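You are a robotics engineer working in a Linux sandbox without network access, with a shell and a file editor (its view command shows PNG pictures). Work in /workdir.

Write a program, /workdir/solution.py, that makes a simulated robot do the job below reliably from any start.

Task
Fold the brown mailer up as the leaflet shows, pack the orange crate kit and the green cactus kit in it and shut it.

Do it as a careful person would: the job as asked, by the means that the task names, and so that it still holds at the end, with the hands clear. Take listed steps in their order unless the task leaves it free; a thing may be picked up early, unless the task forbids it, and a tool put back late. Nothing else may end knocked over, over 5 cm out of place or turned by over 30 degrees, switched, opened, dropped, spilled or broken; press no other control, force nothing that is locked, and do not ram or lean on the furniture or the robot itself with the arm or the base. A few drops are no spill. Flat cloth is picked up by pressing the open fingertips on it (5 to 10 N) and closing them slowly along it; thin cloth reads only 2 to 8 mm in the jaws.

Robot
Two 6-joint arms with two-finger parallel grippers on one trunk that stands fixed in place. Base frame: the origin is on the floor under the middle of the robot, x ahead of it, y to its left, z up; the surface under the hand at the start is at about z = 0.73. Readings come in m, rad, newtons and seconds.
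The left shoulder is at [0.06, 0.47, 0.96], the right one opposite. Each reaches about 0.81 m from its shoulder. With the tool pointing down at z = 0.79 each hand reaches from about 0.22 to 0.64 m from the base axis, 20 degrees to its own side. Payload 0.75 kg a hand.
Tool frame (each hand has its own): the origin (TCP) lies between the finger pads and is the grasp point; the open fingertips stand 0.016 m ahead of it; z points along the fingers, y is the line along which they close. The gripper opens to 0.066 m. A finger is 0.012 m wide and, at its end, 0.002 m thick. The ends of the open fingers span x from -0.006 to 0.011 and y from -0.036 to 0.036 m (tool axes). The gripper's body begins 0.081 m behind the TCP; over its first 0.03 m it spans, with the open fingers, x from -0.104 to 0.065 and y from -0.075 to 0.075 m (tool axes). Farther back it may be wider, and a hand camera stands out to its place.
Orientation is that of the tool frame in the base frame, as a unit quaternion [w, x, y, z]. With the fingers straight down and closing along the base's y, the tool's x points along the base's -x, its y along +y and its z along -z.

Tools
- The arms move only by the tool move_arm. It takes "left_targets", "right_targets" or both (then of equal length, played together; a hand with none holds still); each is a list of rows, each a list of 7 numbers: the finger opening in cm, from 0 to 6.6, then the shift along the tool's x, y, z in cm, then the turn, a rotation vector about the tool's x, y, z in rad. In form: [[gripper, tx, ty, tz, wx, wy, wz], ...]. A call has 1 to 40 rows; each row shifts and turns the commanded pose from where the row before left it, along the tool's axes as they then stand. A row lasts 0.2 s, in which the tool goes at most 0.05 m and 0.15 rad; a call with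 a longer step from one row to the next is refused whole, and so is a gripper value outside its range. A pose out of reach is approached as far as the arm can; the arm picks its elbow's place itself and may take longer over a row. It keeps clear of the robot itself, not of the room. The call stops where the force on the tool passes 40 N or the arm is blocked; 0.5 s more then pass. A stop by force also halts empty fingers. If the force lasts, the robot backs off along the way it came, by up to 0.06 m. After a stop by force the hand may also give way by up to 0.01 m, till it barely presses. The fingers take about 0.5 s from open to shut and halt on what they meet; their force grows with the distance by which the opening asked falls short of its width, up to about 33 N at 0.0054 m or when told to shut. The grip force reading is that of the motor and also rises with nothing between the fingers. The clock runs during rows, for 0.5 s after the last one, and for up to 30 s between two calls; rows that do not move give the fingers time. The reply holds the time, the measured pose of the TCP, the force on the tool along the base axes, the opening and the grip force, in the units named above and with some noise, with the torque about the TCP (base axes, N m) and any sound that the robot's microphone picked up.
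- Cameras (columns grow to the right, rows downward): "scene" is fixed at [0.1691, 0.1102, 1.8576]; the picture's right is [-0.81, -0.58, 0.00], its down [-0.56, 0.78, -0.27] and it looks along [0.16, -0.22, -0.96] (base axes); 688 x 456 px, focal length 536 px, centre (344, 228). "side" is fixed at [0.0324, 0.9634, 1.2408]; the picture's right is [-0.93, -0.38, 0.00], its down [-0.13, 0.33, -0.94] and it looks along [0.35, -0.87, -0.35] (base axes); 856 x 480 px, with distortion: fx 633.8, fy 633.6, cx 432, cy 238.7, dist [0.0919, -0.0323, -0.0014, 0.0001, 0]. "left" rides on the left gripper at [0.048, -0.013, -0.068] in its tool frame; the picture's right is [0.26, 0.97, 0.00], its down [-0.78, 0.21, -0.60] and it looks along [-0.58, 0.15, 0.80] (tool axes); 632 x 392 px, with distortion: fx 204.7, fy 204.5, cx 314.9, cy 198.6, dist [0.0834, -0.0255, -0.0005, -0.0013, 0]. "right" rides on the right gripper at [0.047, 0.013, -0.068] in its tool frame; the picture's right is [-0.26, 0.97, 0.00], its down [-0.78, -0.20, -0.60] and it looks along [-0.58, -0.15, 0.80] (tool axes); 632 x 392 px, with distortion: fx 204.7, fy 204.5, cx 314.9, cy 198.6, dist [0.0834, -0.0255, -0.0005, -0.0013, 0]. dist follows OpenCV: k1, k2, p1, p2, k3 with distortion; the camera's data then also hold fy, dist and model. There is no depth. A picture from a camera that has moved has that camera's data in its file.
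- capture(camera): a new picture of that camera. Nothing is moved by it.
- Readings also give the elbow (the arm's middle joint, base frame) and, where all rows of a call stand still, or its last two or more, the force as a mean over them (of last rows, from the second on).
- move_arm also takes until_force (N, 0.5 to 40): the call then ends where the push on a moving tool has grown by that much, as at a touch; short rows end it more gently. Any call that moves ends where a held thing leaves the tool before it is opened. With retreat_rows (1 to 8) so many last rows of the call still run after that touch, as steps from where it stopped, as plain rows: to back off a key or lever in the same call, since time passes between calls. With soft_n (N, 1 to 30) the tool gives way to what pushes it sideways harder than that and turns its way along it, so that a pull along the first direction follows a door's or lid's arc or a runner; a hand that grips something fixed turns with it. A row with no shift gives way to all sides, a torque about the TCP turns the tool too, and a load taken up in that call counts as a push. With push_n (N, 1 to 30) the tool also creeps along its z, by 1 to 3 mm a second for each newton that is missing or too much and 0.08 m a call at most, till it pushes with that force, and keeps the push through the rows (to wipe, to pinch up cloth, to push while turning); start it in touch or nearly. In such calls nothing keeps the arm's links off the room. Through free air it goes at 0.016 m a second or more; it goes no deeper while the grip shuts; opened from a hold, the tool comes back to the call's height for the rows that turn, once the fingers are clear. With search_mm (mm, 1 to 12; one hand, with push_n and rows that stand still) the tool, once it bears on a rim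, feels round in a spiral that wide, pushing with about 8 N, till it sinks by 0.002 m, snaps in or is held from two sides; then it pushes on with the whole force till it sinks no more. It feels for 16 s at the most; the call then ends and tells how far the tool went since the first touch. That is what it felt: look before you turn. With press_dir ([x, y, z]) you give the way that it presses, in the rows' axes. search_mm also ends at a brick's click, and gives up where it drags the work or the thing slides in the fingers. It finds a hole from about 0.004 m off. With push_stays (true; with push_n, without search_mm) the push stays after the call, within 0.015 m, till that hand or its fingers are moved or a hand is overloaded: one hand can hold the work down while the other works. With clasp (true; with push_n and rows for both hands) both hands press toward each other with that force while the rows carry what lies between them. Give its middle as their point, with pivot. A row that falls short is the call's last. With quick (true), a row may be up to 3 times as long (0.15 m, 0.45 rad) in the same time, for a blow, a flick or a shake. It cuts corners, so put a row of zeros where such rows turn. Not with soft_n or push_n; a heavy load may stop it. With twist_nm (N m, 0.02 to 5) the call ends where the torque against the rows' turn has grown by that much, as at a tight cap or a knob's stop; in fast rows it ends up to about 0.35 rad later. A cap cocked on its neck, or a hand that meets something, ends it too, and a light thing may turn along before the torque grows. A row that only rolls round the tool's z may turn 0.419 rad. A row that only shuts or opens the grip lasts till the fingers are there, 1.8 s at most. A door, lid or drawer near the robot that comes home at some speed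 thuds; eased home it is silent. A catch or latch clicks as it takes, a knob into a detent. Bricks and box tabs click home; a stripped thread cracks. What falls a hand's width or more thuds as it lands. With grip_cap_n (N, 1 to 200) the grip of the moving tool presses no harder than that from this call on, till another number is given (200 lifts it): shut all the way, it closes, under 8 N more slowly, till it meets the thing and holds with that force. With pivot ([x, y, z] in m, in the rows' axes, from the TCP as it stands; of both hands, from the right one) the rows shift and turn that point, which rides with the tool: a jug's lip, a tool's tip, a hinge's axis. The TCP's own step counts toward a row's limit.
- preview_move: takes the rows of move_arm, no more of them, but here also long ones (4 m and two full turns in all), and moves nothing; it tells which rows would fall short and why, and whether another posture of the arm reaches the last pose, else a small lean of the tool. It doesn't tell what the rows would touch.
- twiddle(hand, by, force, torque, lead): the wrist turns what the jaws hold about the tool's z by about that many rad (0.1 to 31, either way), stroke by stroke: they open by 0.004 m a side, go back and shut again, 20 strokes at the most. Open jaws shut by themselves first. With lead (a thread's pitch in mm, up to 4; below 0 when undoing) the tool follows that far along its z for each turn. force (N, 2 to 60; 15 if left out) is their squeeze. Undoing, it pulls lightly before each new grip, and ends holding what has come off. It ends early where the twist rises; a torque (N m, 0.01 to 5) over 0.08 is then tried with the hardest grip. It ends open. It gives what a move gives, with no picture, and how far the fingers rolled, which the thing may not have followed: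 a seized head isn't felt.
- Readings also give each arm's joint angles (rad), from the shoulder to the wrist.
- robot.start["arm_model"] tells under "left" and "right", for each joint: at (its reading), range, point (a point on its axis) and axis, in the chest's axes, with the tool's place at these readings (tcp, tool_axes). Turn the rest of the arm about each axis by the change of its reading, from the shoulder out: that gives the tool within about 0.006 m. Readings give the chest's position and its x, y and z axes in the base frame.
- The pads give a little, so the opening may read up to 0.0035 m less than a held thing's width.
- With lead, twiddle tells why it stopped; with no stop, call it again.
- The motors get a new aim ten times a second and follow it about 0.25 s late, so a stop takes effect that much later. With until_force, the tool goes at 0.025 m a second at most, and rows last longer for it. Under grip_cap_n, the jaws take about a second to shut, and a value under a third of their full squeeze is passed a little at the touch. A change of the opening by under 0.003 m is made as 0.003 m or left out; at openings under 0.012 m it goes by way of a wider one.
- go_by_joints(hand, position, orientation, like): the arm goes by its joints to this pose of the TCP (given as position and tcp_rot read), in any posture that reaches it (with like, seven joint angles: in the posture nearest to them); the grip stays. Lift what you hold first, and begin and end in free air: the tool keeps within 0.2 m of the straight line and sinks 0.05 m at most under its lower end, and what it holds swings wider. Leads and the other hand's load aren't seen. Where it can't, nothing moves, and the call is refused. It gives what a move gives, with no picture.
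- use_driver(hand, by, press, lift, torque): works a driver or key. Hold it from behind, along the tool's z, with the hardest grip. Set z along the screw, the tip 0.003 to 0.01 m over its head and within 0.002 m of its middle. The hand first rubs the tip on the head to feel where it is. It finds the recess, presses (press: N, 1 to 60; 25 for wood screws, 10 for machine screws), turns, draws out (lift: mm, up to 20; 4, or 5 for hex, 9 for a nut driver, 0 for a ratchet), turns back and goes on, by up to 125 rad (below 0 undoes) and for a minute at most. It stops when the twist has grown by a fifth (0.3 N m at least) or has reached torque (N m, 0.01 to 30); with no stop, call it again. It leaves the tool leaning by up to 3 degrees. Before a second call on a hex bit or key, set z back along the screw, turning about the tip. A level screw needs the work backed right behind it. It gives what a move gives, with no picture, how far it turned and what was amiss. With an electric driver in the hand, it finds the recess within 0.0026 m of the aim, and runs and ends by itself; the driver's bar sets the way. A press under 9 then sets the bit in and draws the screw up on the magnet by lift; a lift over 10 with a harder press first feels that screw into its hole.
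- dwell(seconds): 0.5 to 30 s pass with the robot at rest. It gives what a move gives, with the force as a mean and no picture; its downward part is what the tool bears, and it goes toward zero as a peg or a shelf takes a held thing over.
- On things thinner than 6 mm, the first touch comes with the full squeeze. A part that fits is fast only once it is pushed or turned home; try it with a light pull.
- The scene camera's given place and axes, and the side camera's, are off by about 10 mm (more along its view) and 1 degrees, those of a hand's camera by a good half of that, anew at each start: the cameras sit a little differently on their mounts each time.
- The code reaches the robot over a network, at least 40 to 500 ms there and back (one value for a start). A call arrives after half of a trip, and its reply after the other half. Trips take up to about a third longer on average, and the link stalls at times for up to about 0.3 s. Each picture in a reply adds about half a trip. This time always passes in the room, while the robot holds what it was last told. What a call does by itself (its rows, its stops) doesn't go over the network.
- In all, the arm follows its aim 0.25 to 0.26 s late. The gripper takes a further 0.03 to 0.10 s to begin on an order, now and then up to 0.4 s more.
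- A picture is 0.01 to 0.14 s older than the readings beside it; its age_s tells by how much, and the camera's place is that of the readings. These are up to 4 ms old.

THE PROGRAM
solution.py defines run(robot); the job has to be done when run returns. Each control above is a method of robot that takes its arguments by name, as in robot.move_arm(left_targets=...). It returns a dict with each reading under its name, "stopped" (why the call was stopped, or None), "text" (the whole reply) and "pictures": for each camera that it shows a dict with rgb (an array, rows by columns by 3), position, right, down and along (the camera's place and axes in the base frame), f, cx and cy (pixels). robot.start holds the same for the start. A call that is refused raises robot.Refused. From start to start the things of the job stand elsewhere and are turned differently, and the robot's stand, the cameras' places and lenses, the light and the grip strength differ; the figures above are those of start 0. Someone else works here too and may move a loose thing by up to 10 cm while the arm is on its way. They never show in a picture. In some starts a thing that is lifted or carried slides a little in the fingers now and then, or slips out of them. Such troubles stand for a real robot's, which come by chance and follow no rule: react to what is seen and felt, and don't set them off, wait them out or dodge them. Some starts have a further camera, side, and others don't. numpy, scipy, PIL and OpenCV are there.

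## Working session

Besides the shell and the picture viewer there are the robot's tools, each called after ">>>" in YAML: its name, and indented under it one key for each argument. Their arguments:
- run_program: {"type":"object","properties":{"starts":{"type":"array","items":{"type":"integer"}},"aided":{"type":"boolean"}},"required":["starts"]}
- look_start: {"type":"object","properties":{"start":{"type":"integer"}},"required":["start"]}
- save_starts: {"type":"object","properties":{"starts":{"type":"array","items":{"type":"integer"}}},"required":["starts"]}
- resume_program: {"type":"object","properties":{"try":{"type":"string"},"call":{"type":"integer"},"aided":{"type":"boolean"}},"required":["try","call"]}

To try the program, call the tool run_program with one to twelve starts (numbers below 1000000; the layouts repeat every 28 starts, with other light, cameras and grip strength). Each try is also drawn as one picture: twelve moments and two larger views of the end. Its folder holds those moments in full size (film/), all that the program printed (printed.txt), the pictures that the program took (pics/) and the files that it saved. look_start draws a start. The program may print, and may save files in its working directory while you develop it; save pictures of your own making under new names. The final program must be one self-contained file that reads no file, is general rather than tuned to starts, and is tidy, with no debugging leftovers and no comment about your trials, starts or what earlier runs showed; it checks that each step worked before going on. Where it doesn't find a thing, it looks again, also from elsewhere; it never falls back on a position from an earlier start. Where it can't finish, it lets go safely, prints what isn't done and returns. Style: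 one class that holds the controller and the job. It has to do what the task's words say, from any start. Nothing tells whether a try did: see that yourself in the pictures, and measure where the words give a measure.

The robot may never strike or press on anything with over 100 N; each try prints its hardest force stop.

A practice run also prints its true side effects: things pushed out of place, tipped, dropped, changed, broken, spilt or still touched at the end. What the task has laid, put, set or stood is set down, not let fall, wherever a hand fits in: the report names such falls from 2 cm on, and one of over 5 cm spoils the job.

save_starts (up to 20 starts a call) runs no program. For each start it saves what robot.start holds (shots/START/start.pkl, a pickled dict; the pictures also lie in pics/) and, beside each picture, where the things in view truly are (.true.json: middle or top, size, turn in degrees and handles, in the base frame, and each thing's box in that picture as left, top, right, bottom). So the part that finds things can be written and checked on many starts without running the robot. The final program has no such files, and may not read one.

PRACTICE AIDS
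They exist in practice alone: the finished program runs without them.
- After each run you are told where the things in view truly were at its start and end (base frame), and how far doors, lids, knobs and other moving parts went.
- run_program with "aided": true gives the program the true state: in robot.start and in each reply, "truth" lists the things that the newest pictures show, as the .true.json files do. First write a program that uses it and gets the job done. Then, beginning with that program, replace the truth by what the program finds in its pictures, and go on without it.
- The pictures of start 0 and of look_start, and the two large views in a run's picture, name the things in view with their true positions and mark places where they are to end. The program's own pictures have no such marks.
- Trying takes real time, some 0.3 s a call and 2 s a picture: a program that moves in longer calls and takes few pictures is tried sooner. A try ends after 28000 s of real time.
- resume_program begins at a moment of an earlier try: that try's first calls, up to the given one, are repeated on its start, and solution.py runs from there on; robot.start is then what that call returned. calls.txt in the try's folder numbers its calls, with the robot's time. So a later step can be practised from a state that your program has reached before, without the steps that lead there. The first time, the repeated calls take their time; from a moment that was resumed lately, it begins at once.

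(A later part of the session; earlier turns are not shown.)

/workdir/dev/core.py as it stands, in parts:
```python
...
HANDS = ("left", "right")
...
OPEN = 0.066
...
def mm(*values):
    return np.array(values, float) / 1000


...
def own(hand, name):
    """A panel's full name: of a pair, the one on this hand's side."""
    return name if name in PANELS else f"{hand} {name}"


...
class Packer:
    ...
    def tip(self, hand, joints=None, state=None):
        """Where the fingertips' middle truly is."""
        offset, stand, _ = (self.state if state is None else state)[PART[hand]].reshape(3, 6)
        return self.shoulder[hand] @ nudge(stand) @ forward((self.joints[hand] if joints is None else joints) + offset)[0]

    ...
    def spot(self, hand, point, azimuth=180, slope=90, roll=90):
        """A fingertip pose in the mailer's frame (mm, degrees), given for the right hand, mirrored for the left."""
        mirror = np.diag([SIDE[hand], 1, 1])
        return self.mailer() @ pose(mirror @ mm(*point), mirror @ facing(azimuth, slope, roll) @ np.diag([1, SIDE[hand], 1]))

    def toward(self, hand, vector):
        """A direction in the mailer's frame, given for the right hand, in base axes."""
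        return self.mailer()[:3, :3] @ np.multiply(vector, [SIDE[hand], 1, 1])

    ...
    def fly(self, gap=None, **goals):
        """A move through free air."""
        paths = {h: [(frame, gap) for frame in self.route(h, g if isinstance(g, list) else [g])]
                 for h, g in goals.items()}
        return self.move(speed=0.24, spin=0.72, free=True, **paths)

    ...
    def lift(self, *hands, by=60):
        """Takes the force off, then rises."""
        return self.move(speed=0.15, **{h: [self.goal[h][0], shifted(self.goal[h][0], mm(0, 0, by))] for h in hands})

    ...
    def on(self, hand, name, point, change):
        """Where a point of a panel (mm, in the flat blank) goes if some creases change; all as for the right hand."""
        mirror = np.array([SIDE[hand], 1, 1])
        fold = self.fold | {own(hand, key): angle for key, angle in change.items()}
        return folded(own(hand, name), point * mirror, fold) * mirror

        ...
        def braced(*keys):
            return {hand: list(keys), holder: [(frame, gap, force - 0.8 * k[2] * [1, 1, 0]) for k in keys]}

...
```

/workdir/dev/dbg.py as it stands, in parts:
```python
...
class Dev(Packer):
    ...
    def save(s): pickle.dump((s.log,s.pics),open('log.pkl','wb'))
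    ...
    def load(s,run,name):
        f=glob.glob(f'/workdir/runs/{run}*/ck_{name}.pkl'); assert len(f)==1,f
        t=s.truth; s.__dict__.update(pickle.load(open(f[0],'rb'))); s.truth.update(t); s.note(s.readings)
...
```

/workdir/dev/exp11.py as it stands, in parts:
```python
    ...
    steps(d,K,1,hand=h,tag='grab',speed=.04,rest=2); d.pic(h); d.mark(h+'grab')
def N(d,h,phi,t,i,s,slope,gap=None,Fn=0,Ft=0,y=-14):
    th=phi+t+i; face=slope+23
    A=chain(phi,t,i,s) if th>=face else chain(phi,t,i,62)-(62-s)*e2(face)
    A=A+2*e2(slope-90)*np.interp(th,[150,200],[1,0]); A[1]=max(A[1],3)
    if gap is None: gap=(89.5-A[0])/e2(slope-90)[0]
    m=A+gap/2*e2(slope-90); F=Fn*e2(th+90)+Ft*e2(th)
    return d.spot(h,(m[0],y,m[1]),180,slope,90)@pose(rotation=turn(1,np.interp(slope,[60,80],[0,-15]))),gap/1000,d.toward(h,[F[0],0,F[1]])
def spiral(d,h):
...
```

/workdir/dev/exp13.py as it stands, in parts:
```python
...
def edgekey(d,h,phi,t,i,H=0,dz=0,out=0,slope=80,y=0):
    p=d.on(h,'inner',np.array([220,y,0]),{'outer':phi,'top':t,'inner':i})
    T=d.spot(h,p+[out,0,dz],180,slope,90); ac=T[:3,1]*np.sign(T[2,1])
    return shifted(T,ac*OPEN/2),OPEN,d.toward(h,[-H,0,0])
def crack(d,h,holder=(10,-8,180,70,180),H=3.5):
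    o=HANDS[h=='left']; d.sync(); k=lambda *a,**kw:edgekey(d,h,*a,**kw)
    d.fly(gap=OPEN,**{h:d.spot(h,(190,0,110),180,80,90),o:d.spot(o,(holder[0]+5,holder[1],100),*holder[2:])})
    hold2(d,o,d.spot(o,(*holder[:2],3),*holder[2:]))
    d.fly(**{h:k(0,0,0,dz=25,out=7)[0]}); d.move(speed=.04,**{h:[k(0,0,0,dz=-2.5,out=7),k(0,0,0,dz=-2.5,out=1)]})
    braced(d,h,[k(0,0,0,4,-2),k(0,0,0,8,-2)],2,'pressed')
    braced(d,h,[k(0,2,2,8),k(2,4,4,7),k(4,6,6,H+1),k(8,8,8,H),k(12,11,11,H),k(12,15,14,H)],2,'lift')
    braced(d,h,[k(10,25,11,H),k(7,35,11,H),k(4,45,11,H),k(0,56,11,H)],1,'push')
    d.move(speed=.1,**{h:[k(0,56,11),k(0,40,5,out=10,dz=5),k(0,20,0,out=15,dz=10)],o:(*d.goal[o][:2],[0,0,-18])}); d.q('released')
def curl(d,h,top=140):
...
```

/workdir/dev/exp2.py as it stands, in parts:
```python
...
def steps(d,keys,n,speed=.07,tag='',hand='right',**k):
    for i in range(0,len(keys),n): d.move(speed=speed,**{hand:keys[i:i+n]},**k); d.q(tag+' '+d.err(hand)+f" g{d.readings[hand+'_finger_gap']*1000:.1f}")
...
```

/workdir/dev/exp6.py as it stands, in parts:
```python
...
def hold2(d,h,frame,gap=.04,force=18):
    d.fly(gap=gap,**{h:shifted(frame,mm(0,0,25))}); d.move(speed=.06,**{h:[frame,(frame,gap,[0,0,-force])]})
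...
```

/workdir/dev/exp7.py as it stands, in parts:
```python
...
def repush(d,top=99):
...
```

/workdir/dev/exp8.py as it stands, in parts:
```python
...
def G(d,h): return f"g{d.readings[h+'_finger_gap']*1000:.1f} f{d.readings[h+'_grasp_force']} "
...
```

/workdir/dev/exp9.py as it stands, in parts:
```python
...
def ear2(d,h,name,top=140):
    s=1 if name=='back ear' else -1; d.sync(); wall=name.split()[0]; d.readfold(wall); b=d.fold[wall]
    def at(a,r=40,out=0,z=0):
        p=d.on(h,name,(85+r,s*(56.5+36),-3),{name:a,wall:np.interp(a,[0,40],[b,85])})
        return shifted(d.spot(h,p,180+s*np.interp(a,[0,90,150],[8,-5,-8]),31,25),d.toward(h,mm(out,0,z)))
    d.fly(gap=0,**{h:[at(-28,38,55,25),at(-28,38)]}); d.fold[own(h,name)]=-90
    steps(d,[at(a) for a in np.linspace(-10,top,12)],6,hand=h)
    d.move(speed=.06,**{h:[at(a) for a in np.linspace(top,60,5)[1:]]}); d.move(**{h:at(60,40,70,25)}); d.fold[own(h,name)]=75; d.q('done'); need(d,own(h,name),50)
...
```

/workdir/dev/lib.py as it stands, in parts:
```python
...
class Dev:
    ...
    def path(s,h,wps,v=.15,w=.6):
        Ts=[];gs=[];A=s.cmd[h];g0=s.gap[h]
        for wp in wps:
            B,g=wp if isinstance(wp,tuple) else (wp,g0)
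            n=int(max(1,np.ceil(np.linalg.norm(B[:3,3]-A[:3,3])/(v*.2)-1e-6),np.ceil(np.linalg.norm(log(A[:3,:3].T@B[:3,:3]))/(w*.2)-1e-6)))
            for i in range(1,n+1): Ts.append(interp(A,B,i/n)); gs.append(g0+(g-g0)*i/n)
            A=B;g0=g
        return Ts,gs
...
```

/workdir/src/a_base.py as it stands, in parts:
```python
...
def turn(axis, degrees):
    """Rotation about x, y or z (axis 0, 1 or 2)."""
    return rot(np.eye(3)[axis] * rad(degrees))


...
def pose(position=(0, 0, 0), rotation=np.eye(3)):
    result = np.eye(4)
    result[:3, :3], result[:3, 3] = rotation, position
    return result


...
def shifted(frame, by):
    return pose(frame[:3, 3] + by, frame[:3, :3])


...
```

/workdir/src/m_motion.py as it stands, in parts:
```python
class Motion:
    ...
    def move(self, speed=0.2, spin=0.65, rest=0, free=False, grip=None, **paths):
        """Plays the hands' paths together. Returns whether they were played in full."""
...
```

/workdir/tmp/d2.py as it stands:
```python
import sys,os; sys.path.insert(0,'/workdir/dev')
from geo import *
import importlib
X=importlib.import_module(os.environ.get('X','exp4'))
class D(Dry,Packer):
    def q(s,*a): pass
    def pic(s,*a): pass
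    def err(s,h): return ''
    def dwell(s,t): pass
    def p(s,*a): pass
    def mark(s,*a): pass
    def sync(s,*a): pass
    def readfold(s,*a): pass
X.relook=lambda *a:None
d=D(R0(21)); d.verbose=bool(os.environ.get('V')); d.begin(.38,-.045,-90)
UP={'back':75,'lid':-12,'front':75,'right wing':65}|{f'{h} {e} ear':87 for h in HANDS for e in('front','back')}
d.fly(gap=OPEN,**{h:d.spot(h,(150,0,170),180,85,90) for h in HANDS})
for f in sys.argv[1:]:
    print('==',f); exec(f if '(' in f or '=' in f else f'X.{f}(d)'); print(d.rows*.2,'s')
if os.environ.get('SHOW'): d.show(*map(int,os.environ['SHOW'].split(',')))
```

```bash
cd /workdir; cat > tmp/el.py <<'E'
import numpy as np
from scipy.optimize import fsolve
e=lambda a:np.array([np.cos(np.radians(a)),np.sin(np.radians(a))])
def pts(p,t,i): a=63*e(p); b=a+7*e(p+t); return a,b,b+62*e(p+t+i)
for H in (4,5,6):
  for z in (6,12,20,28,36,42,48):
    def f(v):
        p,t,i,V=v; a,b,c=pts(p,t,i); M=lambda o:V*(c-o)[0]+H*(c-o)[1]
        return [M(0)-4-8.7*p,M(a)-1-8.7*t,M(b)-1-8.3*i,c[1]-z]
    v=fsolve(f,[1,1,1,0]); print(H,z,v.round(1),(88+pts(*v[:3])[2][0]).round(1))
E
python3 tmp/el.py; sed -n 22,34p dev/exp7.py | cut -c1-240; dev/L 27 | grep -B2 "rightears" | cut -c1-200; python3 - <<'E'
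import pickle,numpy as np
np.set_printoptions(precision=3,suppress=True)
L,P=pickle.load(open('/workdir/runs/043_start49/log.pkl','rb'))
for r in L[-24:-14]: print(round(r['clock'],1),np.array(r['right_position']),r['right_ft_force'],np.array(r['right_joint angles']),r['left_ft_force'],r.get('stopped'))
E
```

```text
4 6 [ 1.2  1.5  1.4 -0.1] 219.8
4 12 [ 2.5  2.8  2.8 -0.2] 219.3
4 20 [ 4.2  4.6  4.6 -0.3] 218.1
4 28 [ 5.9  6.5  6.4 -0.4] 216.2
4 36 [ 7.7  8.3  8.3 -0.6] 213.6
4 42 [ 9.1  9.8  9.7 -0.7] 211.2
4 48 [10.6 11.3 11.2 -0.8] 208.4
5 6 [ 0.9  1.7  1.7 -0.1] 219.8
5 12 [ 2.   3.2  3.2 -0.3] 219.3
5 20 [ 3.5  5.3  5.3 -0.5] 217.9
5 28 [ 5.   7.4  7.5 -0.7] 215.9
5 36 [ 6.5  9.6  9.7 -1. ] 213.2
5 42 [ 7.6 11.3 11.4 -1.1] 210.5
5 48 [ 8.8 13.2 13.3 -1.3] 207.4
6 6 [ 0.7  1.9  2.  -0.2] 219.8
6 12 [ 1.5  3.7  3.8 -0.4] 219.2
6 20 [ 2.6  6.2  6.3 -0.7] 217.7
6 28 [ 3.6  8.7  8.9 -1. ] 215.5
6 36 [ 4.7 11.4 11.7 -1.4] 212.4
6 42 [ 5.5 13.6 13.9 -1.7] 209.4
6 48 [ 6.2 15.9 16.3 -2. ] 205.7
    d.fly(gap=0,right=[d.spot('right',(180,30,115),190,50,60),d.spot('right',(180,100,80),190,26,30),at(b-18,160)])
    d.move(speed=.1,right=[at(b-18)])
    steps(d,[at(a) for a in np.linspace(b,top,5)]+[(at(top),0,d.toward('right',[0,-3,0]))],6); d.dwell(6); d.q('top')
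    d.move(right=at(top)); steps(d,[at(a) for a in (85,72)],8,speed=.006); steps(d,[at(60),at(60,170)],8,speed=.1)
    def ft(a,x=55): return d.spot('right',d.on('right','front',(x,-56.5-52,-3),{'front':a}),165,45,90)
    d.fly(right=[d.spot('right',(180,30,115),185,45,60),d.spot('right',(150,-95,110),170,45,90),ft(50)])
    steps(d,[ft(a) for a in np.linspace(65,top,5)]+[(ft(top),0,d.toward('right',[0,2,0]))],6); d.dwell(6); d.q('top')
    d.move(right=ft(top)); steps(d,[ft(a) for a in (85,72)],8,speed=.006); steps(d,[ft(55),d.spot('right',(150,-95,110),170,45,90)],8,speed=.1); d.readfold('back','front'); d.mark('repushed')
def e2(a): return np.array([np.cos(rad(a)),np.sin(rad(a))])
def chain(phi,t,i,s):
    return np.array([88,1.5])+63*e2(phi)+7*e2(phi+t)+s*e2(phi+t+i)+1.5*e2(phi+t+i-90)
def Akey(d,h,phi,t,i,s,slope,gap,y=-10):
    th=phi+t+i; face=slope+23
113 213s top | 0.405 -0.041 -99.0 0 bw=58 fw=71 lbe=-1 lfe=-4 rbe=83 rfe=145
114 215s done | 0.405 -0.041 -99.0 0 bw=58 fw=71 lbe=-1 lfe=-4 rbe=83 rfe=81
CHECKPOINT rightears call 118 clock 217.2
62.4 [ 0.288 -0.062  0.836] [1.0, -0.5, -5.6] [0.984 0.401 0.    1.854 0.325 0.592 2.347] [0.8, -2.9, -4.4] None
63.3 [ 0.288 -0.062  0.838] [0.1, -0.4, -3.8] [0.984 0.4   0.    1.85  0.323 0.599 2.347] [6.0, -6.5, -2.5] None
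67.0 [ 0.288 -0.238  0.857] [4.5, 6.3, -2.1] [0.71  0.059 0.    2.255 0.215 0.703 0.599] [-3.9, 8.5, 2.3] None
68.1 [ 0.288 -0.238  0.857] [4.9, 5.3, -2.5] [0.71  0.059 0.    2.257 0.215 0.703 0.595] [-2.8, 4.6, 3.2] None
70.0 [ 0.288 -0.238  0.857] [4.5, 5.0, -2.5] [0.709 0.059 0.    2.257 0.215 0.703 0.595] [2.2, 0.3, 21.7] None
71.2 [ 0.289 -0.243  0.779] [1.0, 1.5, 2.9] [0.695 0.279 0.    2.321 0.339 0.431 0.435] [1.1, -0.9, 21.8] None
72.9 [ 0.288 -0.244  0.751] [-9.9, -18.2, 24.0] [0.696 0.375 0.    2.307 0.377 0.372 0.412] [2.1, -0.3, 22.4] None
74.2 [ 0.288 -0.242  0.752] [-1.6, -1.1, -0.1] [0.702 0.375 0.    2.304 0.374 0.374 0.414] [-0.5, 0.0, 0.7] stopped in row 2 (right hand): the force on the tool passed its limit at 40 N (the readings are from after the stop); the commanded pose is now the measured one
75.4 [ 0.289 -0.224  0.769] [1.7, -0.7, -6.0] [0.75  0.328 0.    2.292 0.335 0.374 0.456] [-2.6, 6.4, 0.9] None
76.5 [ 0.287 -0.224  0.789] [-2.2, 0.0, -6.3] [0.75  0.267 0.    2.278 0.284 0.464 0.524] [-0.6, 0.8, 0.3] None
```

```bash
cd /workdir; cat > dev/exp14.py <<'E'
from exp13 import *
import exp7
def crack(d,h,holder=(10,-8,180,70,180),H=5.2):
    o=HANDS[h=='left']; d.sync(); off=np.zeros(3)
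    def k(*a,**kw):
        T,g,F=edgekey(d,h,*a,**kw); return shifted(T,off),g,F
    for n in('top','inner','outer'): d.fold[own(h,n)]=0
    d.fly(gap=OPEN,**{h:d.spot(h,(190,0,120),180,80,90),o:d.spot(o,(holder[0]+5,holder[1],110),*holder[2:])})
    hold2(d,o,d.spot(o,(*holder[:2],3),*holder[2:]))
    d.fly(**{h:k(0,0,0,dz=20,out=8)[0]}); d.move(speed=.04,**{h:[k(0,0,0,dz=-3,out=8)]}); d.q('table '+d.err(h))
    off[2]=(d.tip(h)-d.goal[h][0])[2,3]-.001
    braced(d,h,[k(0,0,0,0,-2,out=4),k(0,0,0,4,-2),k(0,0,0,8,-2)],3,'pressed')
    O=d.toward(h,[1,0,0]); off+=O*((d.tip(h)-d.goal[h][0])[:3,3]@O); d.p('off',off*1000)
    braced(d,h,[k(0,2,2,8),k(1,4,4,7),k(3,7,7,H),k(6,10,10,H),k(8,14,13,H),k(8,20,14,H-.5)],2,'lift')
    braced(d,h,[k(8,28,12,H-1),k(7,36,11,H-1.5),k(6,46,11,H-1.7)],1,'push')
    d.move(speed=.1,**{h:[k(6,46,11),k(0,40,5,out=10,dz=5),k(0,30,0,out=22,dz=10)],o:(*d.goal[o][:2],[0,0,-18])}); d.q('released'); d.mark(h+'cracked')
def sweep(d,h):
    d.sync(); d.readfold(own(h,'top')); t0=d.fold[own(h,'top')]; k=lambda *a,**kw:N(d,h,*a,**kw)
    T=k(0,t0,0,50,45,0)[0]
    d.fly(gap=0,**{h:[d.spot(h,(250,-20,70),180,55,90),shifted(T,d.toward(h,mm(22,0,10))),shifted(T,d.toward(h,mm(12,0,0)))]}); d.fold[own(h,'top')]=0
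    t=t0+10
    steps(d,[k(0,t0,0,50,45,0),k(10,t-3,5,45,45,0),k(25,t,7,42,45,0,1),k(45,t,7,42,48,10,1),k(65,t,7,42,52,30,1),k(80,t,8,42,55,45,1),k(90,t+10,10,42,55,55,1.5)],2,hand=h,tag='up'); d.mark(h+'up')
    steps(d,[k(90,55,11,42,55,58,2,1),k(90,75,11,42,60,58,2,1.5),k(90,92,11,43,68,None,2,1.5),k(90,100,20,44,72,None,2,1)],1,hand=h,tag='top',rest=1); d.pic(h); d.mark(h+'top')
    steps(d,[k(90,98,45,46,78,None,2,1),k(90,95,65,47,82,None,2,1),k(90,92,80,48,86,None,2,1),k(90,90,90,48,90,None,0,2)],1,hand=h,tag='in',rest=1); d.mark(h+'in')
    T,g,F=d.goal[h]; d.move(rest=3,grip=10,**{h:(T,0,F)}); d.q('shut '+G(d,h))
    d.move(rest=2,**{h:(T,0,[0,0,-12])}); d.q('down '+G(d,h)); d.mark(h+'shut'); d.pic(h)
    if 'click' in d.heard: d.move(speed=.05,rest=3,grip=200,**{h:[(T,g) for g in (.016,.022,.03)]}); d.q('opened '+G(d,h)); d.pic(h); d.mark(h+'opened')
E
X=exp14 python3 tmp/d2.py "d.readings['right_grasp_force']=0; d.begin(.405,-.04,-99); d.fold=dict(UP); d.fold['right top']=16" "X.crack(d,'right'); d.fold['right top']=16; X.sweep(d,'right')" 2>&1 | tail -20 | cut -c1-200
cat > solution.py <<'E'
import sys; sys.path.insert(0,'/workdir/dev')
from dbg import *
import exp14 as X, exp7
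def run(robot):
    d=Dev(robot)
    try:
        d.load('027_start49','rightears'); d.ncall=118
        d.fly(left=d.spot('left',(15,-8,110),180,70,180)); X.hold2(d,'left',d.spot('left',(10,-8,3),180,70,180))
        exp7.repush(d); d.lift('left',by=30); X.crack(d,'right'); X.sweep(d,'right')
    except RuntimeError: pass
    finally: d.save()
E
```

```text
== d.readings['right_grasp_force']=0; d.begin(.405,-.04,-99); d.fold=dict(UP); d.fold['right top']=16
0.0 s
== X.crack(d,'right'); d.fold['right top']=16; X.sweep(d,'right')
20 sweep:23>steps:8 r 2 r.f-/rfe=1 r.d405/rw=-0
21 sweep:23>steps:8 r 2 HANDS 19 cmd 28 r.f-/rfe=1 r.d405/rw=-1
22 sweep:23>steps:8 r 1 HANDS 19 cmd 32 r.f-/rfe=1 r.d405/rw=0
23 sweep:24>steps:8 r 2 HANDS 19 cmd 36 r.f-/rfe=1 r.d405/rw=-0
24 sweep:24>steps:8 r 1 HANDS 13 cmd 39 r.f-/rfe=1 r.d405/rw=-0
25 sweep:24>steps:8 r 1 HANDS 10 cmd 33 r.f-/rfe=1 r.d405/rw=0
26 sweep:24>steps:8 r 1 HANDS 11 cmd 27 r.f-/rfe=0 r.d405/rw=-0
27 sweep:25 r 1 HANDS 11 cmd 27 r.f+/rfe=0 r.f-/rfe=-1 r.d405/rw=-0
28 sweep:26 r 2 HANDS 11 cmd 20 r.f+/rfe=0 r.f-/rfe=-1 r.d405/rw=-0
35.800000000000004 s
```

>>> resume_program:
  try: "027_start49"
  call: 118
  aided: true

```text
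start 49: the program ran to its end; ended at 308 s after 47 calls; force stops 2, the hardest at 40 N; side effects: mailer is still touched; mailer right side is still touched; mailer right inner is still touched; picture: runs/044_start49/film.png
truly, at the start (base frame, m): brown mailer middle [0.297, -0.045, 0.731], turned -93.0 degrees; orange crate kit middle [0.491, 0.193, 0.738], turned -96.0 degrees; brown mailer inside top [0.301, -0.046, 0.733], turned -93.0 degrees; green cactus kit middle [0.346, 0.296, 0.739], turned -103.0 degrees; pink-potted cactus middle [0.43, 0.365, 0.753], turned -81.0 degrees; blue-potted cactus middle [0.49, 0.365, 0.745], turned -63.0 degrees; yellow-potted cactus middle [0.49, 0.425, 0.747], turned -72.0 degrees; red-potted cactus middle [0.43, 0.425, 0.745], turned -90.0 degrees; white-potted cactus middle [0.55, 0.365, 0.749], turned -45.0 degrees; black-potted cactus middle [0.55, 0.425, 0.753], turned -54.0 degrees; bare slate base middle [0.487, 0.55, 0.738], turned -90.0 degrees; brown mailer front wall middle [0.209, -0.04, 0.731], turned to 0.0 degrees (shut 90.0, open 0.0); brown mailer right outer wall middle [0.29, -0.165, 0.731], turned to -0.0 degrees (shut 90.0, open 0.0); brown mailer back wall middle [0.385, -0.051, 0.731], turned to -0.0 degrees (shut 90.0, open 0.0); brown mailer right front ear middle [0.204, -0.15, 0.731], turned to -0.0 degrees (shut 90.0, open 0.0); brown mailer right wall top middle [0.288, -0.2, 0.731], turned to 0.0 degrees (shut 90.0, open 0.0)
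truly, at the end (base frame, m): brown mailer middle [0.409, -0.027, 0.731], turned -97.0 degrees; orange crate kit middle [0.532, 0.204, 0.738], turned -56.0 degrees; brown mailer inside top [0.413, -0.027, 0.733], turned -97.0 degrees; green cactus kit middle [0.346, 0.296, 0.739], turned -103.0 degrees; brown mailer right inner wall middle [0.401, -0.091, 0.778], turned to 107.9 degrees (shut 90.0, open 0.0); brown mailer right wall top middle [0.398, -0.114, 0.798], turned to 30.0 degrees (shut 90.0, open 0.0); brown mailer right outer wall middle [0.398, -0.115, 0.763], turned to 89.3 degrees (shut 90.0, open 0.0); brown mailer right front ear middle [0.354, -0.106, 0.769], turned to 89.2 degrees (shut 90.0, open 0.0); brown mailer right back ear middle [0.44, -0.117, 0.768], turned to 89.4 degrees (shut 90.0, open 0.0); brown mailer front wall middle [0.341, -0.018, 0.76], turned to 68.5 degrees (shut 90.0, open 0.0); brown mailer back wall middle [0.475, -0.035, 0.762], turned to 71.4 degrees (shut 90.0, open 0.0); brown mailer left outer wall middle [0.424, 0.092, 0.732], turned to 0.0 degrees (shut 90.0, open 0.0); brown mailer left front ear middle [0.354, 0.091, 0.759], turned to -4.5 degrees (shut 90.0, open 0.0); brown mailer left back ear middle [0.489, 0.074, 0.76], turned to -1.0 degrees (shut 90.0, open 0.0); brown mailer right lid wing middle [0.481, -0.128, 0.849], turned to 52.3 degrees (shut 90.0, open 0.0); brown mailer left wall top middle [0.428, 0.127, 0.732], turned to -0.0 degrees (shut 90.0, open 0.0)
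truly, parts that move: brown mailer front wall turns from 90 (shut) to 0 (open) degrees: 0 at the start, 0 to 142.6 on the way, 68.5 at the end; brown mailer right outer wall turns from 90 (shut) to 0 (open) degrees: -0 at the start, -0 to 93.1 on the way, 89.3 at the end; brown mailer back wall turns from 90 (shut) to 0 (open) degrees: -0 at the start, -0.1 to 136.2 on the way, 71.4 at the end; brown mailer right front ear turns from 90 (shut) to 0 (open) degrees: -0 at the start, -17 to 144.6 on the way, 89.2 at the end; brown mailer right wall top turns from 90 (shut) to 0 (open) degrees: 0 at the start, -0.2 to 58.1 on the way, 30 at the end; brown mailer left outer wall turns from 90 (shut) to 0 (open) degrees: -0 at the start, -0 to 0.8 on the way, 0 at the end; brown mailer left wall top turns from 90 (shut) to 0 (open) degrees: 0 at the start, 0 to 0 on the way, -0 at the end; brown mailer right inner wall turns from 90 (shut) to 0 (open) degrees: 0 at the start, -1.6 to 110 on the way, 107.9 at the end
```

```bash
cd /workdir; dev/L 44 | sed -E 's/ (lid|tf|low|rlw|lbe|lfe|llw)=[-0-9]+//g' | cut -c1-200
```

```text
124 230s r e[6.4 -9.2 -5.7] F[15.5 -1.1 -10.3] g0.0 | 0.402 -0.043 -101.0 0 bw=84 fw=71 rbe=83 rfe=81
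125 237s top | 0.401 -0.043 -102.0 0 bw=84 fw=71 rbe=83 rfe=81
127 243s r e[0.9 2.3 -0.7] F[-9. -2.6 4.7] g0.0 | 0.401 -0.043 -102.0 0 bw=77 fw=71 rbe=83 rfe=81
128 245s r e[0.9 0.2 -2.3] F[9. 1.7 -8.1] g0.0 | 0.401 -0.043 -102.0 0 bw=77 fw=71 rbe=83 rfe=81
 STOPPED stopped in row 19 (right hand): the force on the tool passed its limit at 40 N (the readings are from after th
130 252s r e[10.5 -4.9 3.9] F[-5.5 -2.4 5.5] g0.0 | 0.411 -0.025 -100.0 0 bw=72 fw=90 rbe=83 rfe=71
131 259s top | 0.41 -0.024 -99.0 0 bw=72 fw=90 rbe=83 rfe=70
133 264s r e[8.3 -2.3 9.7] F[2.4 0.5 6.3] g0.0 | 0.41 -0.024 -99.0 0 bw=72 fw=62 rbe=83 rfe=74
134 267s r e[1.3 -4.2 1.7] F[3.2 4.6 -5.] g0.0 | 0.408 -0.026 -97.0 0 bw=71 fw=68 rbe=83 rfe=64
CHECKPOINT repushed call 134 clock 266.6
140 276s table r e[-3.6 -6.7 3.] F[-11.7 -6.9 19.] | 0.409 -0.027 -97.0 0 bw=71 fw=68 rbe=83 rfe=64
141 277s pressed g65.9 f0.0 r e[-1.7 2.1 1.] F[-8. -15.1 7.7] | 0.409 -0.027 -97.0 0 bw=71 fw=68 rbe=83 rfe=64
off [0.2 1.9 2.]
142 278s lift g65.9 f0.1 r e[-1.7 0.6 -0.5] F[-2.2 -10.2 -5.1] | 0.409 -0.027 -97.0 0 bw=71 fw=68 rbe=83 rfe=64 riw=5 rwt=5
143 280s lift g65.9 f0.3 r e[-1.6 2.5 1.1] F[-1.3 -6.1 -3.8] | 0.409 -0.027 -97.0 0 bw=71 fw=68 rbe=83 rfe=64 riw=13 row=4 rwt=14
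144 281s lift g65.9 f0.0 r e[-1.4 5.5 3.7] F[0. -4. -4.2] | 0.409 -0.027 -97.0 0 bw=71 fw=68 rbe=83 rfe=64 riw=15 row=8 rwt=26
145 282s push g65.9 f0.1 r e[-3.6 9.6 4.1] F[0.3 -0.7 -5.6] | 0.409 -0.027 -97.0 0 bw=71 fw=68 rbe=83 rfe=64 riw=-2 rwt=6
146 283s push g65.9 f0.0 r e[-1.6 7.8 4.7] F[-1.8 -3.6 -2.4] | 0.409 -0.027 -97.0 0 bw=71 fw=68 rbe=83 rfe=64 riw=-2 rwt=6
147 284s push g65.9 f0.0 r e[-2.7 7.3 0.8] F[-5.2 -5.6 1.4] | 0.409 -0.027 -97.0 0 bw=71 fw=68 rbe=83 rfe=64 riw=-2 rwt=6
148 285s released | 0.409 -0.027 -97.0 0 bw=71 fw=68 rbe=83 rfe=64 riw=-2 rwt=6
CHECKPOINT rightcracked call 148 clock 285.3
150 289s up r e[-0.9 -5.2 -1.] F[2.4 -2.3 -7.6] g0.0 | 0.409 -0.027 -97.0 0 bw=71 fw=68 rbe=83 rfe=64 riw=7 rwt=17
151 291s up r e[2.2 -2.2 2.3] F[0.1 -4.7 -5.2] g9.7 | 0.409 -0.027 -97.0 0 bw=71 fw=68 rbe=83 rfe=64 riw=14 row=28 rwt=38
152 293s up r e[0. -2.3 -0.9] F[-6.3 -6.4 2.6] g44.9 | 0.409 -0.027 -97.0 0 bw=71 fw=68 rbe=83 rfe=80 riw=11 row=69 rwt=32
153 294s up r e[0.7 -0.7 -0.4] F[-5.6 -6.1 3.4] g55.2 | 0.409 -0.027 -97.0 0 bw=71 fw=68 rbe=88 rfe=87 riw=11 row=85 rwt=33
CHECKPOINT rightup call 153 clock 293.8
154 295s top r e[0.6 0.5 -1.] F[-4.4 -6.1 4.8] g58.2 | 0.409 -0.027 -97.0 0 bw=71 fw=68 rbe=94 rfe=95 riw=16 row=89 rwt=52
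155 296s top r e[0.5 -0. -1.4] F[-5.2 -6.7 4.9] g58.2 | 0.409 -0.027 -97.0 0 bw=71 fw=68 rbe=98 rfe=99 riw=32 row=90 rwt=58
156 298s top r e[0.8 -0.5 -0.4] F[-4.2 -5.5 5.4] g55.3 | 0.409 -0.027 -97.0 0 bw=71 fw=68 rbe=103 rfe=104 riw=58 row=93 rwt=49
157 299s top r e[1.5 -0.1 1.6] F[-4.9 -6.8 7.4] g49.6 | 0.409 -0.027 -97.0 0 bw=71 fw=68 rbe=100 rfe=99 riw=84 row=93 rwt=40
CHECKPOINT righttop call 158 clock 298.8
159 301s in r e[2.5 3. 11.1] F[-8. -7.5 18.2] g40.5 | 0.409 -0.027 -97.0 0 bw=71 fw=68 rbe=97 rfe=97 riw=102 row=92 rwt=30
160 302s in r e[3. 6.4 16.4] F[-9.7 -7.9 22.6] g36.3 | 0.409 -0.027 -97.0 0 bw=71 fw=68 rbe=93 rfe=93 riw=108 row=91 rwt=29
161 303s in r e[3.5 9.4 18.9] F[-10.2 -7.6 23.8] g34.3 | 0.409 -0.027 -97.0 0 bw=71 fw=68 rbe=90 rfe=89 riw=110 row=90 rwt=30
162 304s in r e[3.9 12.9 19.6] F[-8.1 -7.5 21.5] g34.2 | 0.409 -0.027 -97.0 0 bw=71 fw=68 rbe=90 rfe=89 riw=110 row=90 rwt=30
CHECKPOINT rightin call 162 clock 304.3
163 306s shut g37.0 f12.4 | 0.409 -0.027 -97.0 0 bw=71 fw=68 rbe=89 rfe=89 riw=108 row=89 rwt=30
164 307s down g37.0 f11.8 | 0.409 -0.027 -97.0 0 bw=71 fw=68 rbe=89 rfe=89 riw=108 row=89 rwt=30
CHECKPOINT rightshut call 164 clock 307.3
```

```bash
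cd /workdir
cat > dev/exp15.py <<'E'
from exp14 import *
import exp9
def crack(d,h,holder=(10,-8,180,70,180),H=5.2):
    o=HANDS[h=='left']; d.sync(); off=np.zeros(3)
    def k(phi,t,i,H=0,dz=0,out=0,al=0):
        T,g,F=edgekey(d,h,phi,t,i,0,dz,out); return shifted(T,off),g,d.toward(h,-H*turn(1,-al)[:,0])
    for n in('top','inner','outer'): d.fold[own(h,n)]=0
    d.fly(gap=OPEN,**{h:d.spot(h,(190,0,120),180,80,90),o:[d.spot(o,(120,0,130),180,60,90),d.spot(o,(holder[0]+5,holder[1],110),*holder[2:])]})
    hold2(d,o,d.spot(o,(*holder[:2],3),*holder[2:]))
    d.fly(**{h:k(0,0,0,dz=20,out=10)[0]}); d.move(speed=.04,**{h:[k(0,0,0,dz=-3,out=10)]}); d.q('table '+d.err(h))
    off[2]=(d.tip(h)-d.goal[h][0])[2,3]-.0015
    braced(d,h,[k(0,0,0,0,-2,out=4),k(0,0,0,4,-2),k(0,0,0,8,-2)],3,'pressed')
    O=d.toward(h,[1,0,0]); off+=O*((d.tip(h)-d.goal[h][0])[:3,3]@O); d.p('off',off*1000)
    braced(d,h,[k(0,2,2,8),k(1,4,4,7),k(3,7,7,H,al=5),k(6,10,10,H,al=8),k(7,14,13,H,al=12),k(4,24,13,H,al=18)],2,'lift')
    braced(d,h,[k(0,36,11,6,al=30),k(0,50,11,6,al=45),k(0,62,11,6,al=58)],1,'push')
    d.move(speed=.1,**{h:[k(0,62,11),k(0,55,5,out=12,dz=5),k(0,40,0,out=25,dz=10)],o:(*d.goal[o][:2],[0,0,-18])}); d.q('released'); d.mark(h+'cracked')
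def first(d,h):
    o=HANDS[h=='left']; d.sync(); d.readfold(own(h,'top')); t0=d.fold[own(h,'top')]; k=lambda *a,**kw:N(d,h,*a,**kw)
    T=k(0,t0,0,48,45,0)[0]
    d.fly(gap=0,**{h:[d.spot(h,(245,-20,70),180,55,90),shifted(T,d.toward(h,mm(22,0,10))),shifted(T,d.toward(h,mm(12,0,0)))]}); d.fold[own(h,'top')]=0
    t=max(t0+14,35)
    steps(d,[k(0,t0,0,48,45,0),k(10,t-3,5,42,45,0),k(25,t,7,35,45,0,1),k(45,t,7,30,45,0,1),k(65,t,7,30,45,0,1),k(80,t,7,30,45,0,1),k(92,t,7,30,45,0,1)],4,hand=h,tag='up')
    d.move(speed=.1,**{h:[k(70,t-5,4,30,45,0),k(50,t0,0,30,45,0),k(35,t0,0,30,45,0)]}); d.q('raised'); d.lift(o,by=100); d.mark(h+'raised')
def pinchpose(d,h,p,pitch=-18): return d.spot(h,p,180,90,90)@pose(rotation=turn(1,pitch))
def rise(d,h,wall,leave):
    d.sync(); ear=wall+' ear'; d.readfold(wall,own(h,ear)); b=d.fold[wall]; S=1 if wall=='back' else -1
    at=lambda b,z=0,x=0:pinchpose(d,h,d.on(h,ear,(85+41,S*(56.5+32),1.5),{wall:b,ear:90})+[x,0,z]+[0,-.32*z,0])
    d.fly(gap=.04,**{h:[at(b,45,3),at(b,0,3)]}); d.move(rest=3,grip=12,**{h:(at(b),0)}); d.q('pinched '+G(d,h)+d.err(h))
    d.move(speed=.05,rest=1,**{h:[at(a) for a in np.linspace(b,95,4)[1:]]}); d.q('pulled '+d.err(h))
    d.move(speed=.02,**{h:at(leave)}); d.move(rest=2,grip=200,**{h:[(at(leave),.01),(at(leave),.035)]}); d.q('left '+d.err(h))
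    d.move(speed=.1,**{h:at(leave,30)})
def clamp(d,h,z=16):
    d.sync(); d.readfold('back','front',own(h,'back ear'),own(h,'front ear'))
    a,b=[d.on(h,w+' ear',(138,S*(56.5+28),1.5),{w+' ear':90}) for w,S in(('back',1),('front',-1))]; m=(a+b)/2; d.p('tips',a,b)
    at=lambda z,y:pinchpose(d,h,(85,y+22*.32,z),-18)
    d.fly(gap=.036,**{h:[at(z+45,m[1]-14),at(z,m[1])]}); d.pic(h); d.q('there '+d.err(h))
    d.move(rest=3,grip=7,**{h:(at(z,m[1]),0)}); d.q('pinched '+G(d,h)+d.err(h)); d.pic(h)
    steps(d,[(at(9,0),0,[0,0,-6]),(at(3,0),0,[0,0,-12]),(at(3,0),0,[0,0,-20])],1,hand=h,tag='slide',speed=.03)
    d.move(rest=2,grip=200,**{h:(at(3,0),0,[0,0,-14])}); d.q('clamped '+G(d,h)+d.err(h)); d.pic(h); d.mark(h+'clamped')
def second(d,h):
    d.sync(); d.readfold(own(h,'top'),own(h,'outer')); t0=d.fold[own(h,'top')]; p0=d.fold[own(h,'outer')]; k=lambda *a,**kw:N(d,h,*a,**kw)
    d.fold[own(h,'top')]=0; t=t0+12
    steps(d,[k(p0,t0,0,42,45,10),k(65,t,4,42,50,30,.5),k(80,t+3,5,42,55,45,1),k(90,t+10,7,42,55,55,1.5,0)],2,hand=h,tag='up'); d.mark(h+'up')
    steps(d,[k(90,60,11,42,55,58,2,1),k(90,78,11,42,60,58,2,1.5),k(90,92,11,43,68,None,2,1.5),k(90,100,20,44,72,None,2,1)],1,hand=h,tag='top',rest=1); d.pic(h); d.mark(h+'top')
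    steps(d,[k(90,98,45,46,78,None,2,1),k(90,95,65,47,82,None,2,1),k(90,92,80,48,86,None,2,1),k(90,90,90,48,90,None,0,2)],1,hand=h,tag='in',rest=1); d.mark(h+'in')
    T,g,F=d.goal[h]; d.move(rest=3,grip=10,**{h:(T,0,F)}); d.q('shut '+G(d,h))
    d.move(rest=2,**{h:(T,0,[0,0,-12])}); d.q('down '+G(d,h)); d.mark(h+'shut'); d.pic(h)
    if 'click' in d.heard: d.move(speed=.05,rest=3,grip=200,**{h:[(T,g) for g in (.016,.022,.03)]}); d.q('opened '+G(d,h)); d.pic(h); d.mark(h+'opened')
def ears2(d,h,holder=(5,-10,180,72,180),top=158):
    o=HANDS[h=='left']; d.sync(); d.readfold('back','lid','front')
    d.fly(**{h:[d.spot(h,(160,0,110),180,60,60),d.spot(h,(190,30,85),180,31,25)],o:[d.spot(o,(150,0,120),180,60,90),d.spot(o,(holder[0]+20,holder[1],120),*holder[2:])]})
    hold2(d,o,d.spot(o,(*holder[:2],3),*holder[2:]))
    exp9.ear2(d,h,'back ear',top); exp9.ear2(d,h,'front ear',top); d.lift(o,by=95); d.pic(h); d.pic(o); d.mark(h+'ears')
def hold_walls(d,o):
    d.fly(gap=.04,**{o:pinchpose(d,o,(85,0,115))})
    rise(d,o,'front',86); rise(d,o,'back',80); clamp(d,o)
E
X=exp15 python3 tmp/d2.py "d.readings['right_grasp_force']=0;d.readings['left_grasp_force']=0; d.begin(.405,-.04,-99); d.fold=dict(UP); d.fold.update({'right top':25,'back':70,'front':70})" "X.first(d,'right')" "d.fold['right outer']=48; X.hold_walls(d,'left')" "d.fold.update(back=90,front=90); X.second(d,'right')" 2>&1 | tail -42 | cut -c1-170
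cat > solution.py <<'E'
import sys; sys.path.insert(0,'/workdir/dev')
from dbg import *
import exp15 as X
def run(robot):
    d=Dev(robot)
    try:
        d.load('027_start49','rightears'); d.ncall=118
        X.ears2(d,'left'); X.crack(d,'right'); X.first(d,'right'); X.hold_walls(d,'left'); X.second(d,'right')
    except RuntimeError: pass
    finally: d.save()
E
```

```text
== d.readings['right_grasp_force']=0;d.readings['left_grasp_force']=0; d.begin(.405,-.04,-99); d.fold=dict(UP); d.fold.update({'right top':25,'back':70,'front':70})
0.0 s
== X.first(d,'right')
10.8 s
== d.fold['right outer']=48; X.hold_walls(d,'left')
8 hold_walls:56>rise:28 l 1 l.f+/lfe=-1 l.f-/lfe=0
9 hold_walls:56>rise:29 l 3 l.f+/lfe=-1 l.f-/lfe=0
10 hold_walls:56>rise:30 l 3 l.f+/lfe=-1 l.f-/lfe=1
11 hold_walls:56>rise:30 l 2 l.f+/lfe=1
14 hold_walls:56>rise:28 l 1 l.f+/lbe=-1 l.f-/lbe=1
15 hold_walls:56>rise:29 l 3 l.f+/lbe=-1 l.f-/lbe=1
16 hold_walls:56>rise:30 l 4 l.f+/lbe=-1 l.f-/lbe=1
17 hold_walls:56>rise:30 l 2 l.f+/lbe=1
20 hold_walls:56>clamp:37 l 1 l.f+/lfe=1 l.f+/lbe=1 l.f-/lfe=1 l.f-/lbe=1
21 clamp:38>steps:8 l 2 l.f+/lfe=1 l.f+/lbe=1 l.f-/lfe=1 l.f-/lbe=1 l.cam/front=5 l.cam/lfe=7
22 clamp:38>steps:8 l 2 l.f+/lfe=1 l.f+/lbe=1 l.f-/lfe=1 l.f-/lbe=1 l.cam/front=2 l.cam/lfe=2
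23 clamp:38>steps:8 l 1 l.f+/lfe=1 l.f+/lbe=1 l.f-/lfe=1 l.f-/lbe=1 l.cam/front=2 l.cam/lfe=2
24 hold_walls:56>clamp:39 l 1 l.f+/lfe=1 l.f+/lbe=1 l.f-/lfe=1 l.f-/lbe=1 l.cam/front=2 l.cam/lfe=2
34.0 s
== d.fold.update(back=90,front=90); X.second(d,'right')
25 second:43>steps:8 r 5 r.f+/ri=1 r.f-/ri=-1
26 second:43>steps:8 r 4 r.f-/ri=4
27 second:44>steps:8 r 3 r.f-/rfe=3 r.rail/ri=6
28 second:44>steps:8 r 1 r.f-/rfe=1 r.rail/ri=1 r.d405/rw=5
29 second:44>steps:8 r 2 r.f-/rfe=1 r.rail/ri=2 r.d405/rw=-0 r.d405/lid=7
30 second:44>steps:8 r 1 r.f-/rfe=1 r.rail/ri=7 r.d405/lid=4 r.d405/rw=-1
31 second:45>steps:8 r 2 r.f-/rfe=1 r.rail/ri=7 r.d405/lid=1 r.d405/rw=-1
32 second:45>steps:8 r 1 r.f-/rfe=1 r.rail/ri=7 r.d405/lid=6 r.d405/rw=-1
33 second:45>steps:8 r 1 r.f-/rfe=1 r.d405/lid=5 r.d405/rw=-0
34 second:45>steps:8 r 1 HANDS 20 cmd 27 r.f-/rfe=1 r.d405/lid=5 r.d405/rw=-0
35 second:46 r 1 HANDS 20 cmd 27 r.f+/rfe=0 r.f-/rfe=-1 r.d405/lid=5 r.d405/rw=-0
36 second:47 r 2 HANDS 20 cmd 30 r.f+/rfe=0 r.f-/rfe=-1 r.d405/lid=5 r.d405/rw=-0
48.6 s
```

```bash
cd /workdir; sed -i 's/def pinchpose(d,h,p,pitch=-18): return d.spot(h,p,180,90,90)/def pinchpose(d,h,p,pitch=10): return d.spot(h,p,180,90,-90)/; s/-.32\*z/-.18*z/; s/y+22\*.32,z),-18)/y+22*.18,z))/; s/m\[1\]-14/m[1]-8/' dev/exp15.py
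X=exp15 python3 tmp/d2.py "d.readings['right_grasp_force']=0;d.readings['left_grasp_force']=0; d.begin(.405,-.04,-99); d.fold=dict(UP); d.fold.update({'right top':25,'back':88,'front':70,'lid':-8,'left wing':0})" "X.hold2(d,'left',d.spot('left',(10,-8,3),180,70,180)); d.lift('left',by=100)" "d.fold['right outer']=48; X.hold_walls(d,'left')" "d.fold.update(back=90,front=90); X.second(d,'right')" 2>&1 | sed -E 's/ [lr].f[+-]\/[a-z]+=[-0-9]+//g' | awk 'NF>4' | cut -c1-170
```

```text
== d.readings['right_grasp_force']=0;d.readings['left_grasp_force']=0; d.begin(.405,-.04,-99); d.fold=dict(UP); d.fold.update({'right top':25,'back':88,'front':70,'lid':-
1 hold2:13>fly:584 l 12 l.rail/lid=-1 l.rail/lw=4
2 hold2:13 l 6 l.rail/lid=-1 l.rail/lw=0
3 lift:593 l 7 l.rail/lid=-1 l.rail/lw=0
4 hold_walls:55>fly:584 l 36 l.d405/tuck=-1
11 rise:28>fly:584 l 2 l.cam/lw=6
12 hold_walls:56>rise:28 l 1 l.cam/lw=6
13 hold_walls:56>rise:29 l 3 l.cam/lw=7
14 hold_walls:56>rise:30 l 4 l.cam/lw=2
15 hold_walls:56>rise:30 l 2 l.cam/lw=2
16 hold_walls:56>rise:31 l 2 l.cam/lw=7
25 second:44>steps:8 r 2 r.rail/ri=6
26 second:44>steps:8 r 1 r.rail/ri=1 r.rail/rw=7 r.d405/rw=8
27 second:44>steps:8 r 2 r.rail/ri=2 r.d405/rw=-1 r.d405/lid=7
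28 second:44>steps:8 r 1 r.rail/ri=7 r.d405/lid=3 r.d405/rw=-0
29 second:45>steps:8 r 2 r.rail/ri=7 r.d405/lid=0 r.d405/rw=-1
30 second:45>steps:8 r 1 r.rail/ri=7 r.d405/lid=1 r.d405/rw=-0
31 second:45>steps:8 r 1 r.d405/lid=-0 r.d405/rw=-1
32 second:45>steps:8 r 1 HANDS 20 cmd 26 r.d405/lid=-0 r.d405/rw=-1
33 second:46 r 1 HANDS 20 cmd 26 r.d405/lid=-0 r.d405/rw=-1
34 second:47 r 2 HANDS 20 cmd 29 r.d405/lid=-0 r.d405/rw=-1
```

```bash
cd /workdir; sed -i 's/d.fly(gap=.04,\*\*{o:pinchpose(d,o,(85,0,115))})/d.fly(gap=.04,**{o:[d.spot(o,(70,-40,140),180,85,150),d.spot(o,(90,-40,140),180,90,0),pinchpose(d,o,(85,-20,115))]})/' dev/exp15.py
sed -i 's/slope,90)@pose(rotation=turn(1,np.interp(slope,\[60,80\],\[0,-15\])))/slope,90)@pose(rotation=turn(1,np.interp(slope,[50,65],[0,-20])))/; s/Ft=0,y=-14/Ft=0,y=-18/' dev/exp11.py
X=exp15 python3 tmp/d2.py "d.readings['right_grasp_force']=0;d.readings['left_grasp_force']=0; d.begin(.405,-.04,-99); d.fold=dict(UP); d.fold.update({'right top':25,'back':70,'front':70,'lid':-8,'left wing':0})" "X.hold2(d,'left',d.spot('left',(10,-8,3),180,70,180)); d.lift('left',by=100)" "d.fold['right outer']=48; X.hold_walls(d,'left')" "d.fold.update(back=90,front=90); X.second(d,'right')" 2>&1 | sed -E 's/ [lr].f[+-]\/[a-z]+=[-0-9]+//g' | awk 'NF>4' | cut -c1-170
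```

```text
== d.readings['right_grasp_force']=0;d.readings['left_grasp_force']=0; d.begin(.405,-.04,-99); d.fold=dict(UP); d.fold.update({'right top':25,'back':70,'front':70,'lid':-
25 second:44>steps:8 r 2 r.rail/ri=4
26 second:44>steps:8 r 2 right SING q5=0.13..0.21 r.rail/ri=0 r.d405/rw=7
27 second:44>steps:8 r 2 right SING q5=0.15..0.23 JUMP 0.87 r.rail/ri=2 r.d405/rw=6
28 second:44>steps:8 r 1 r.rail/ri=6 r.d405/rw=-0
29 second:45>steps:8 r 1 r.rail/ri=7 r.d405/rw=-0
30 second:45>steps:8 r 1 r.rail/ri=7 r.d405/rw=-1
31 second:45>steps:8 r 1 r.d405/rw=-0
32 second:45>steps:8 r 1 HANDS 20 cmd 26 r.d405/rw=-1
33 second:46 r 1 HANDS 20 cmd 26 r.d405/rw=-1
34 second:47 r 2 HANDS 20 cmd 29 r.d405/rw=-1
```

>>> resume_program:
  try: "027_start49"
  call: 118
  aided: true

```text
start 49: the program ran to its end; ended at 335 s after 70 calls; force stops 0; side effects: mailer left back ear is still touched; mailer right side is still touched; mailer right inner is still touched; mailer left side is still touched; mailer left front ear is still touched; mailer right dust is still touched; picture: runs/045_start49/film.png
truly, at the start (base frame, m): brown mailer middle [0.297, -0.045, 0.731], turned -93.0 degrees; orange crate kit middle [0.491, 0.193, 0.738], turned -96.0 degrees; brown mailer inside top [0.301, -0.046, 0.733], turned -93.0 degrees; green cactus kit middle [0.346, 0.296, 0.739], turned -103.0 degrees; pink-potted cactus middle [0.43, 0.365, 0.753], turned -81.0 degrees; blue-potted cactus middle [0.49, 0.365, 0.745], turned -63.0 degrees; yellow-potted cactus middle [0.49, 0.425, 0.747], turned -72.0 degrees; red-potted cactus middle [0.43, 0.425, 0.745], turned -90.0 degrees; white-potted cactus middle [0.55, 0.365, 0.749], turned -45.0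 degrees; black-potted cactus middle [0.55, 0.425, 0.753], turned -54.0 degrees; bare slate base middle [0.487, 0.55, 0.738], turned -90.0 degrees; brown mailer front wall middle [0.209, -0.04, 0.731], turned to 0.0 degrees (shut 90.0, open 0.0); brown mailer right outer wall middle [0.29, -0.165, 0.731], turned to -0.0 degrees (shut 90.0, open 0.0); brown mailer back wall middle [0.385, -0.051, 0.731], turned to -0.0 degrees (shut 90.0, open 0.0); brown mailer right front ear middle [0.204, -0.15, 0.731], turned to -0.0 degrees (shut 90.0, open 0.0); brown mailer right wall top middle [0.288, -0.2, 0.731], turned to 0.0 degrees (shut 90.0, open 0.0)
truly, at the end (base frame, m): brown mailer middle [0.412, -0.05, 0.731], turned -87.0 degrees; orange crate kit middle [0.51, 0.196, 0.738], turned -79.0 degrees; brown mailer inside top [0.416, -0.05, 0.733], turned -87.0 degrees; green cactus kit middle [0.346, 0.296, 0.739], turned -103.0 degrees; brown mailer right inner wall middle [0.416, -0.132, 0.766], turned to 110.0 degrees (shut 90.0, open 0.0); brown mailer right outer wall middle [0.416, -0.138, 0.763], turned to 89.9 degrees (shut 90.0, open 0.0); brown mailer right front ear middle [0.381, -0.137, 0.764], turned to 89.5 degrees (shut 90.0, open 0.0); brown mailer left outer wall middle [0.406, 0.07, 0.731], turned to 0.0 degrees (shut 90.0, open 0.0); brown mailer right wall top middle [0.416, -0.135, 0.796], turned to 70.1 degrees (shut 90.0, open 0.0); brown mailer left back ear middle [0.443, 0.042, 0.764], turned to 77.3 degrees (shut 90.0, open 0.0); brown mailer left front ear middle [0.367, 0.047, 0.764], turned to 54.3 degrees (shut 90.0, open 0.0); brown mailer right back ear middle [0.452, -0.133, 0.765], turned to 89.5 degrees (shut 90.0, open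 0.0); brown mailer left wall top middle [0.404, 0.104, 0.731], turned to 0.1 degrees (shut 90.0, open 0.0); brown mailer left inner wall middle [0.402, 0.139, 0.732], turned to -0.0 degrees (shut 90.0, open 0.0); brown mailer front wall middle [0.352, -0.053, 0.762], turned to 83.0 degrees (shut 90.0, open 0.0); brown mailer back wall middle [0.472, -0.047, 0.763], turned to 82.7 degrees (shut 90.0, open 0.0)
truly, parts that move: brown mailer front wall turns from 90 (shut) to 0 (open) degrees: 0 at the start, 0 to 91.8 on the way, 83 at the end; brown mailer right outer wall turns from 90 (shut) to 0 (open) degrees: -0 at the start, -0 to 90.4 on the way, 89.9 at the end; brown mailer back wall turns from 90 (shut) to 0 (open) degrees: -0 at the start, -0 to 82.8 on the way, 82.7 at the end; brown mailer right front ear turns from 90 (shut) to 0 (open) degrees: -0 at the start, -0 to 90.1 on the way, 89.5 at the end; brown mailer right wall top turns from 90 (shut) to 0 (open) degrees: 0 at the start, -0.2 to 76.8 on the way, 70.1 at the end; brown mailer right inner wall turns from 90 (shut) to 0 (open) degrees: -0.2 at the start, -0.3 to 111 on the way, 110 at the end; brown mailer left front ear turns from 90 (shut) to 0 (open) degrees: -4.5 at the start, -4.5 to 138.7 on the way, 54.3 at the end; brown mailer left outer wall turns from 90 (shut) to 0 (open) degrees: 0 at the start, 0 to 1.2 on the way, 0 at the end
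```

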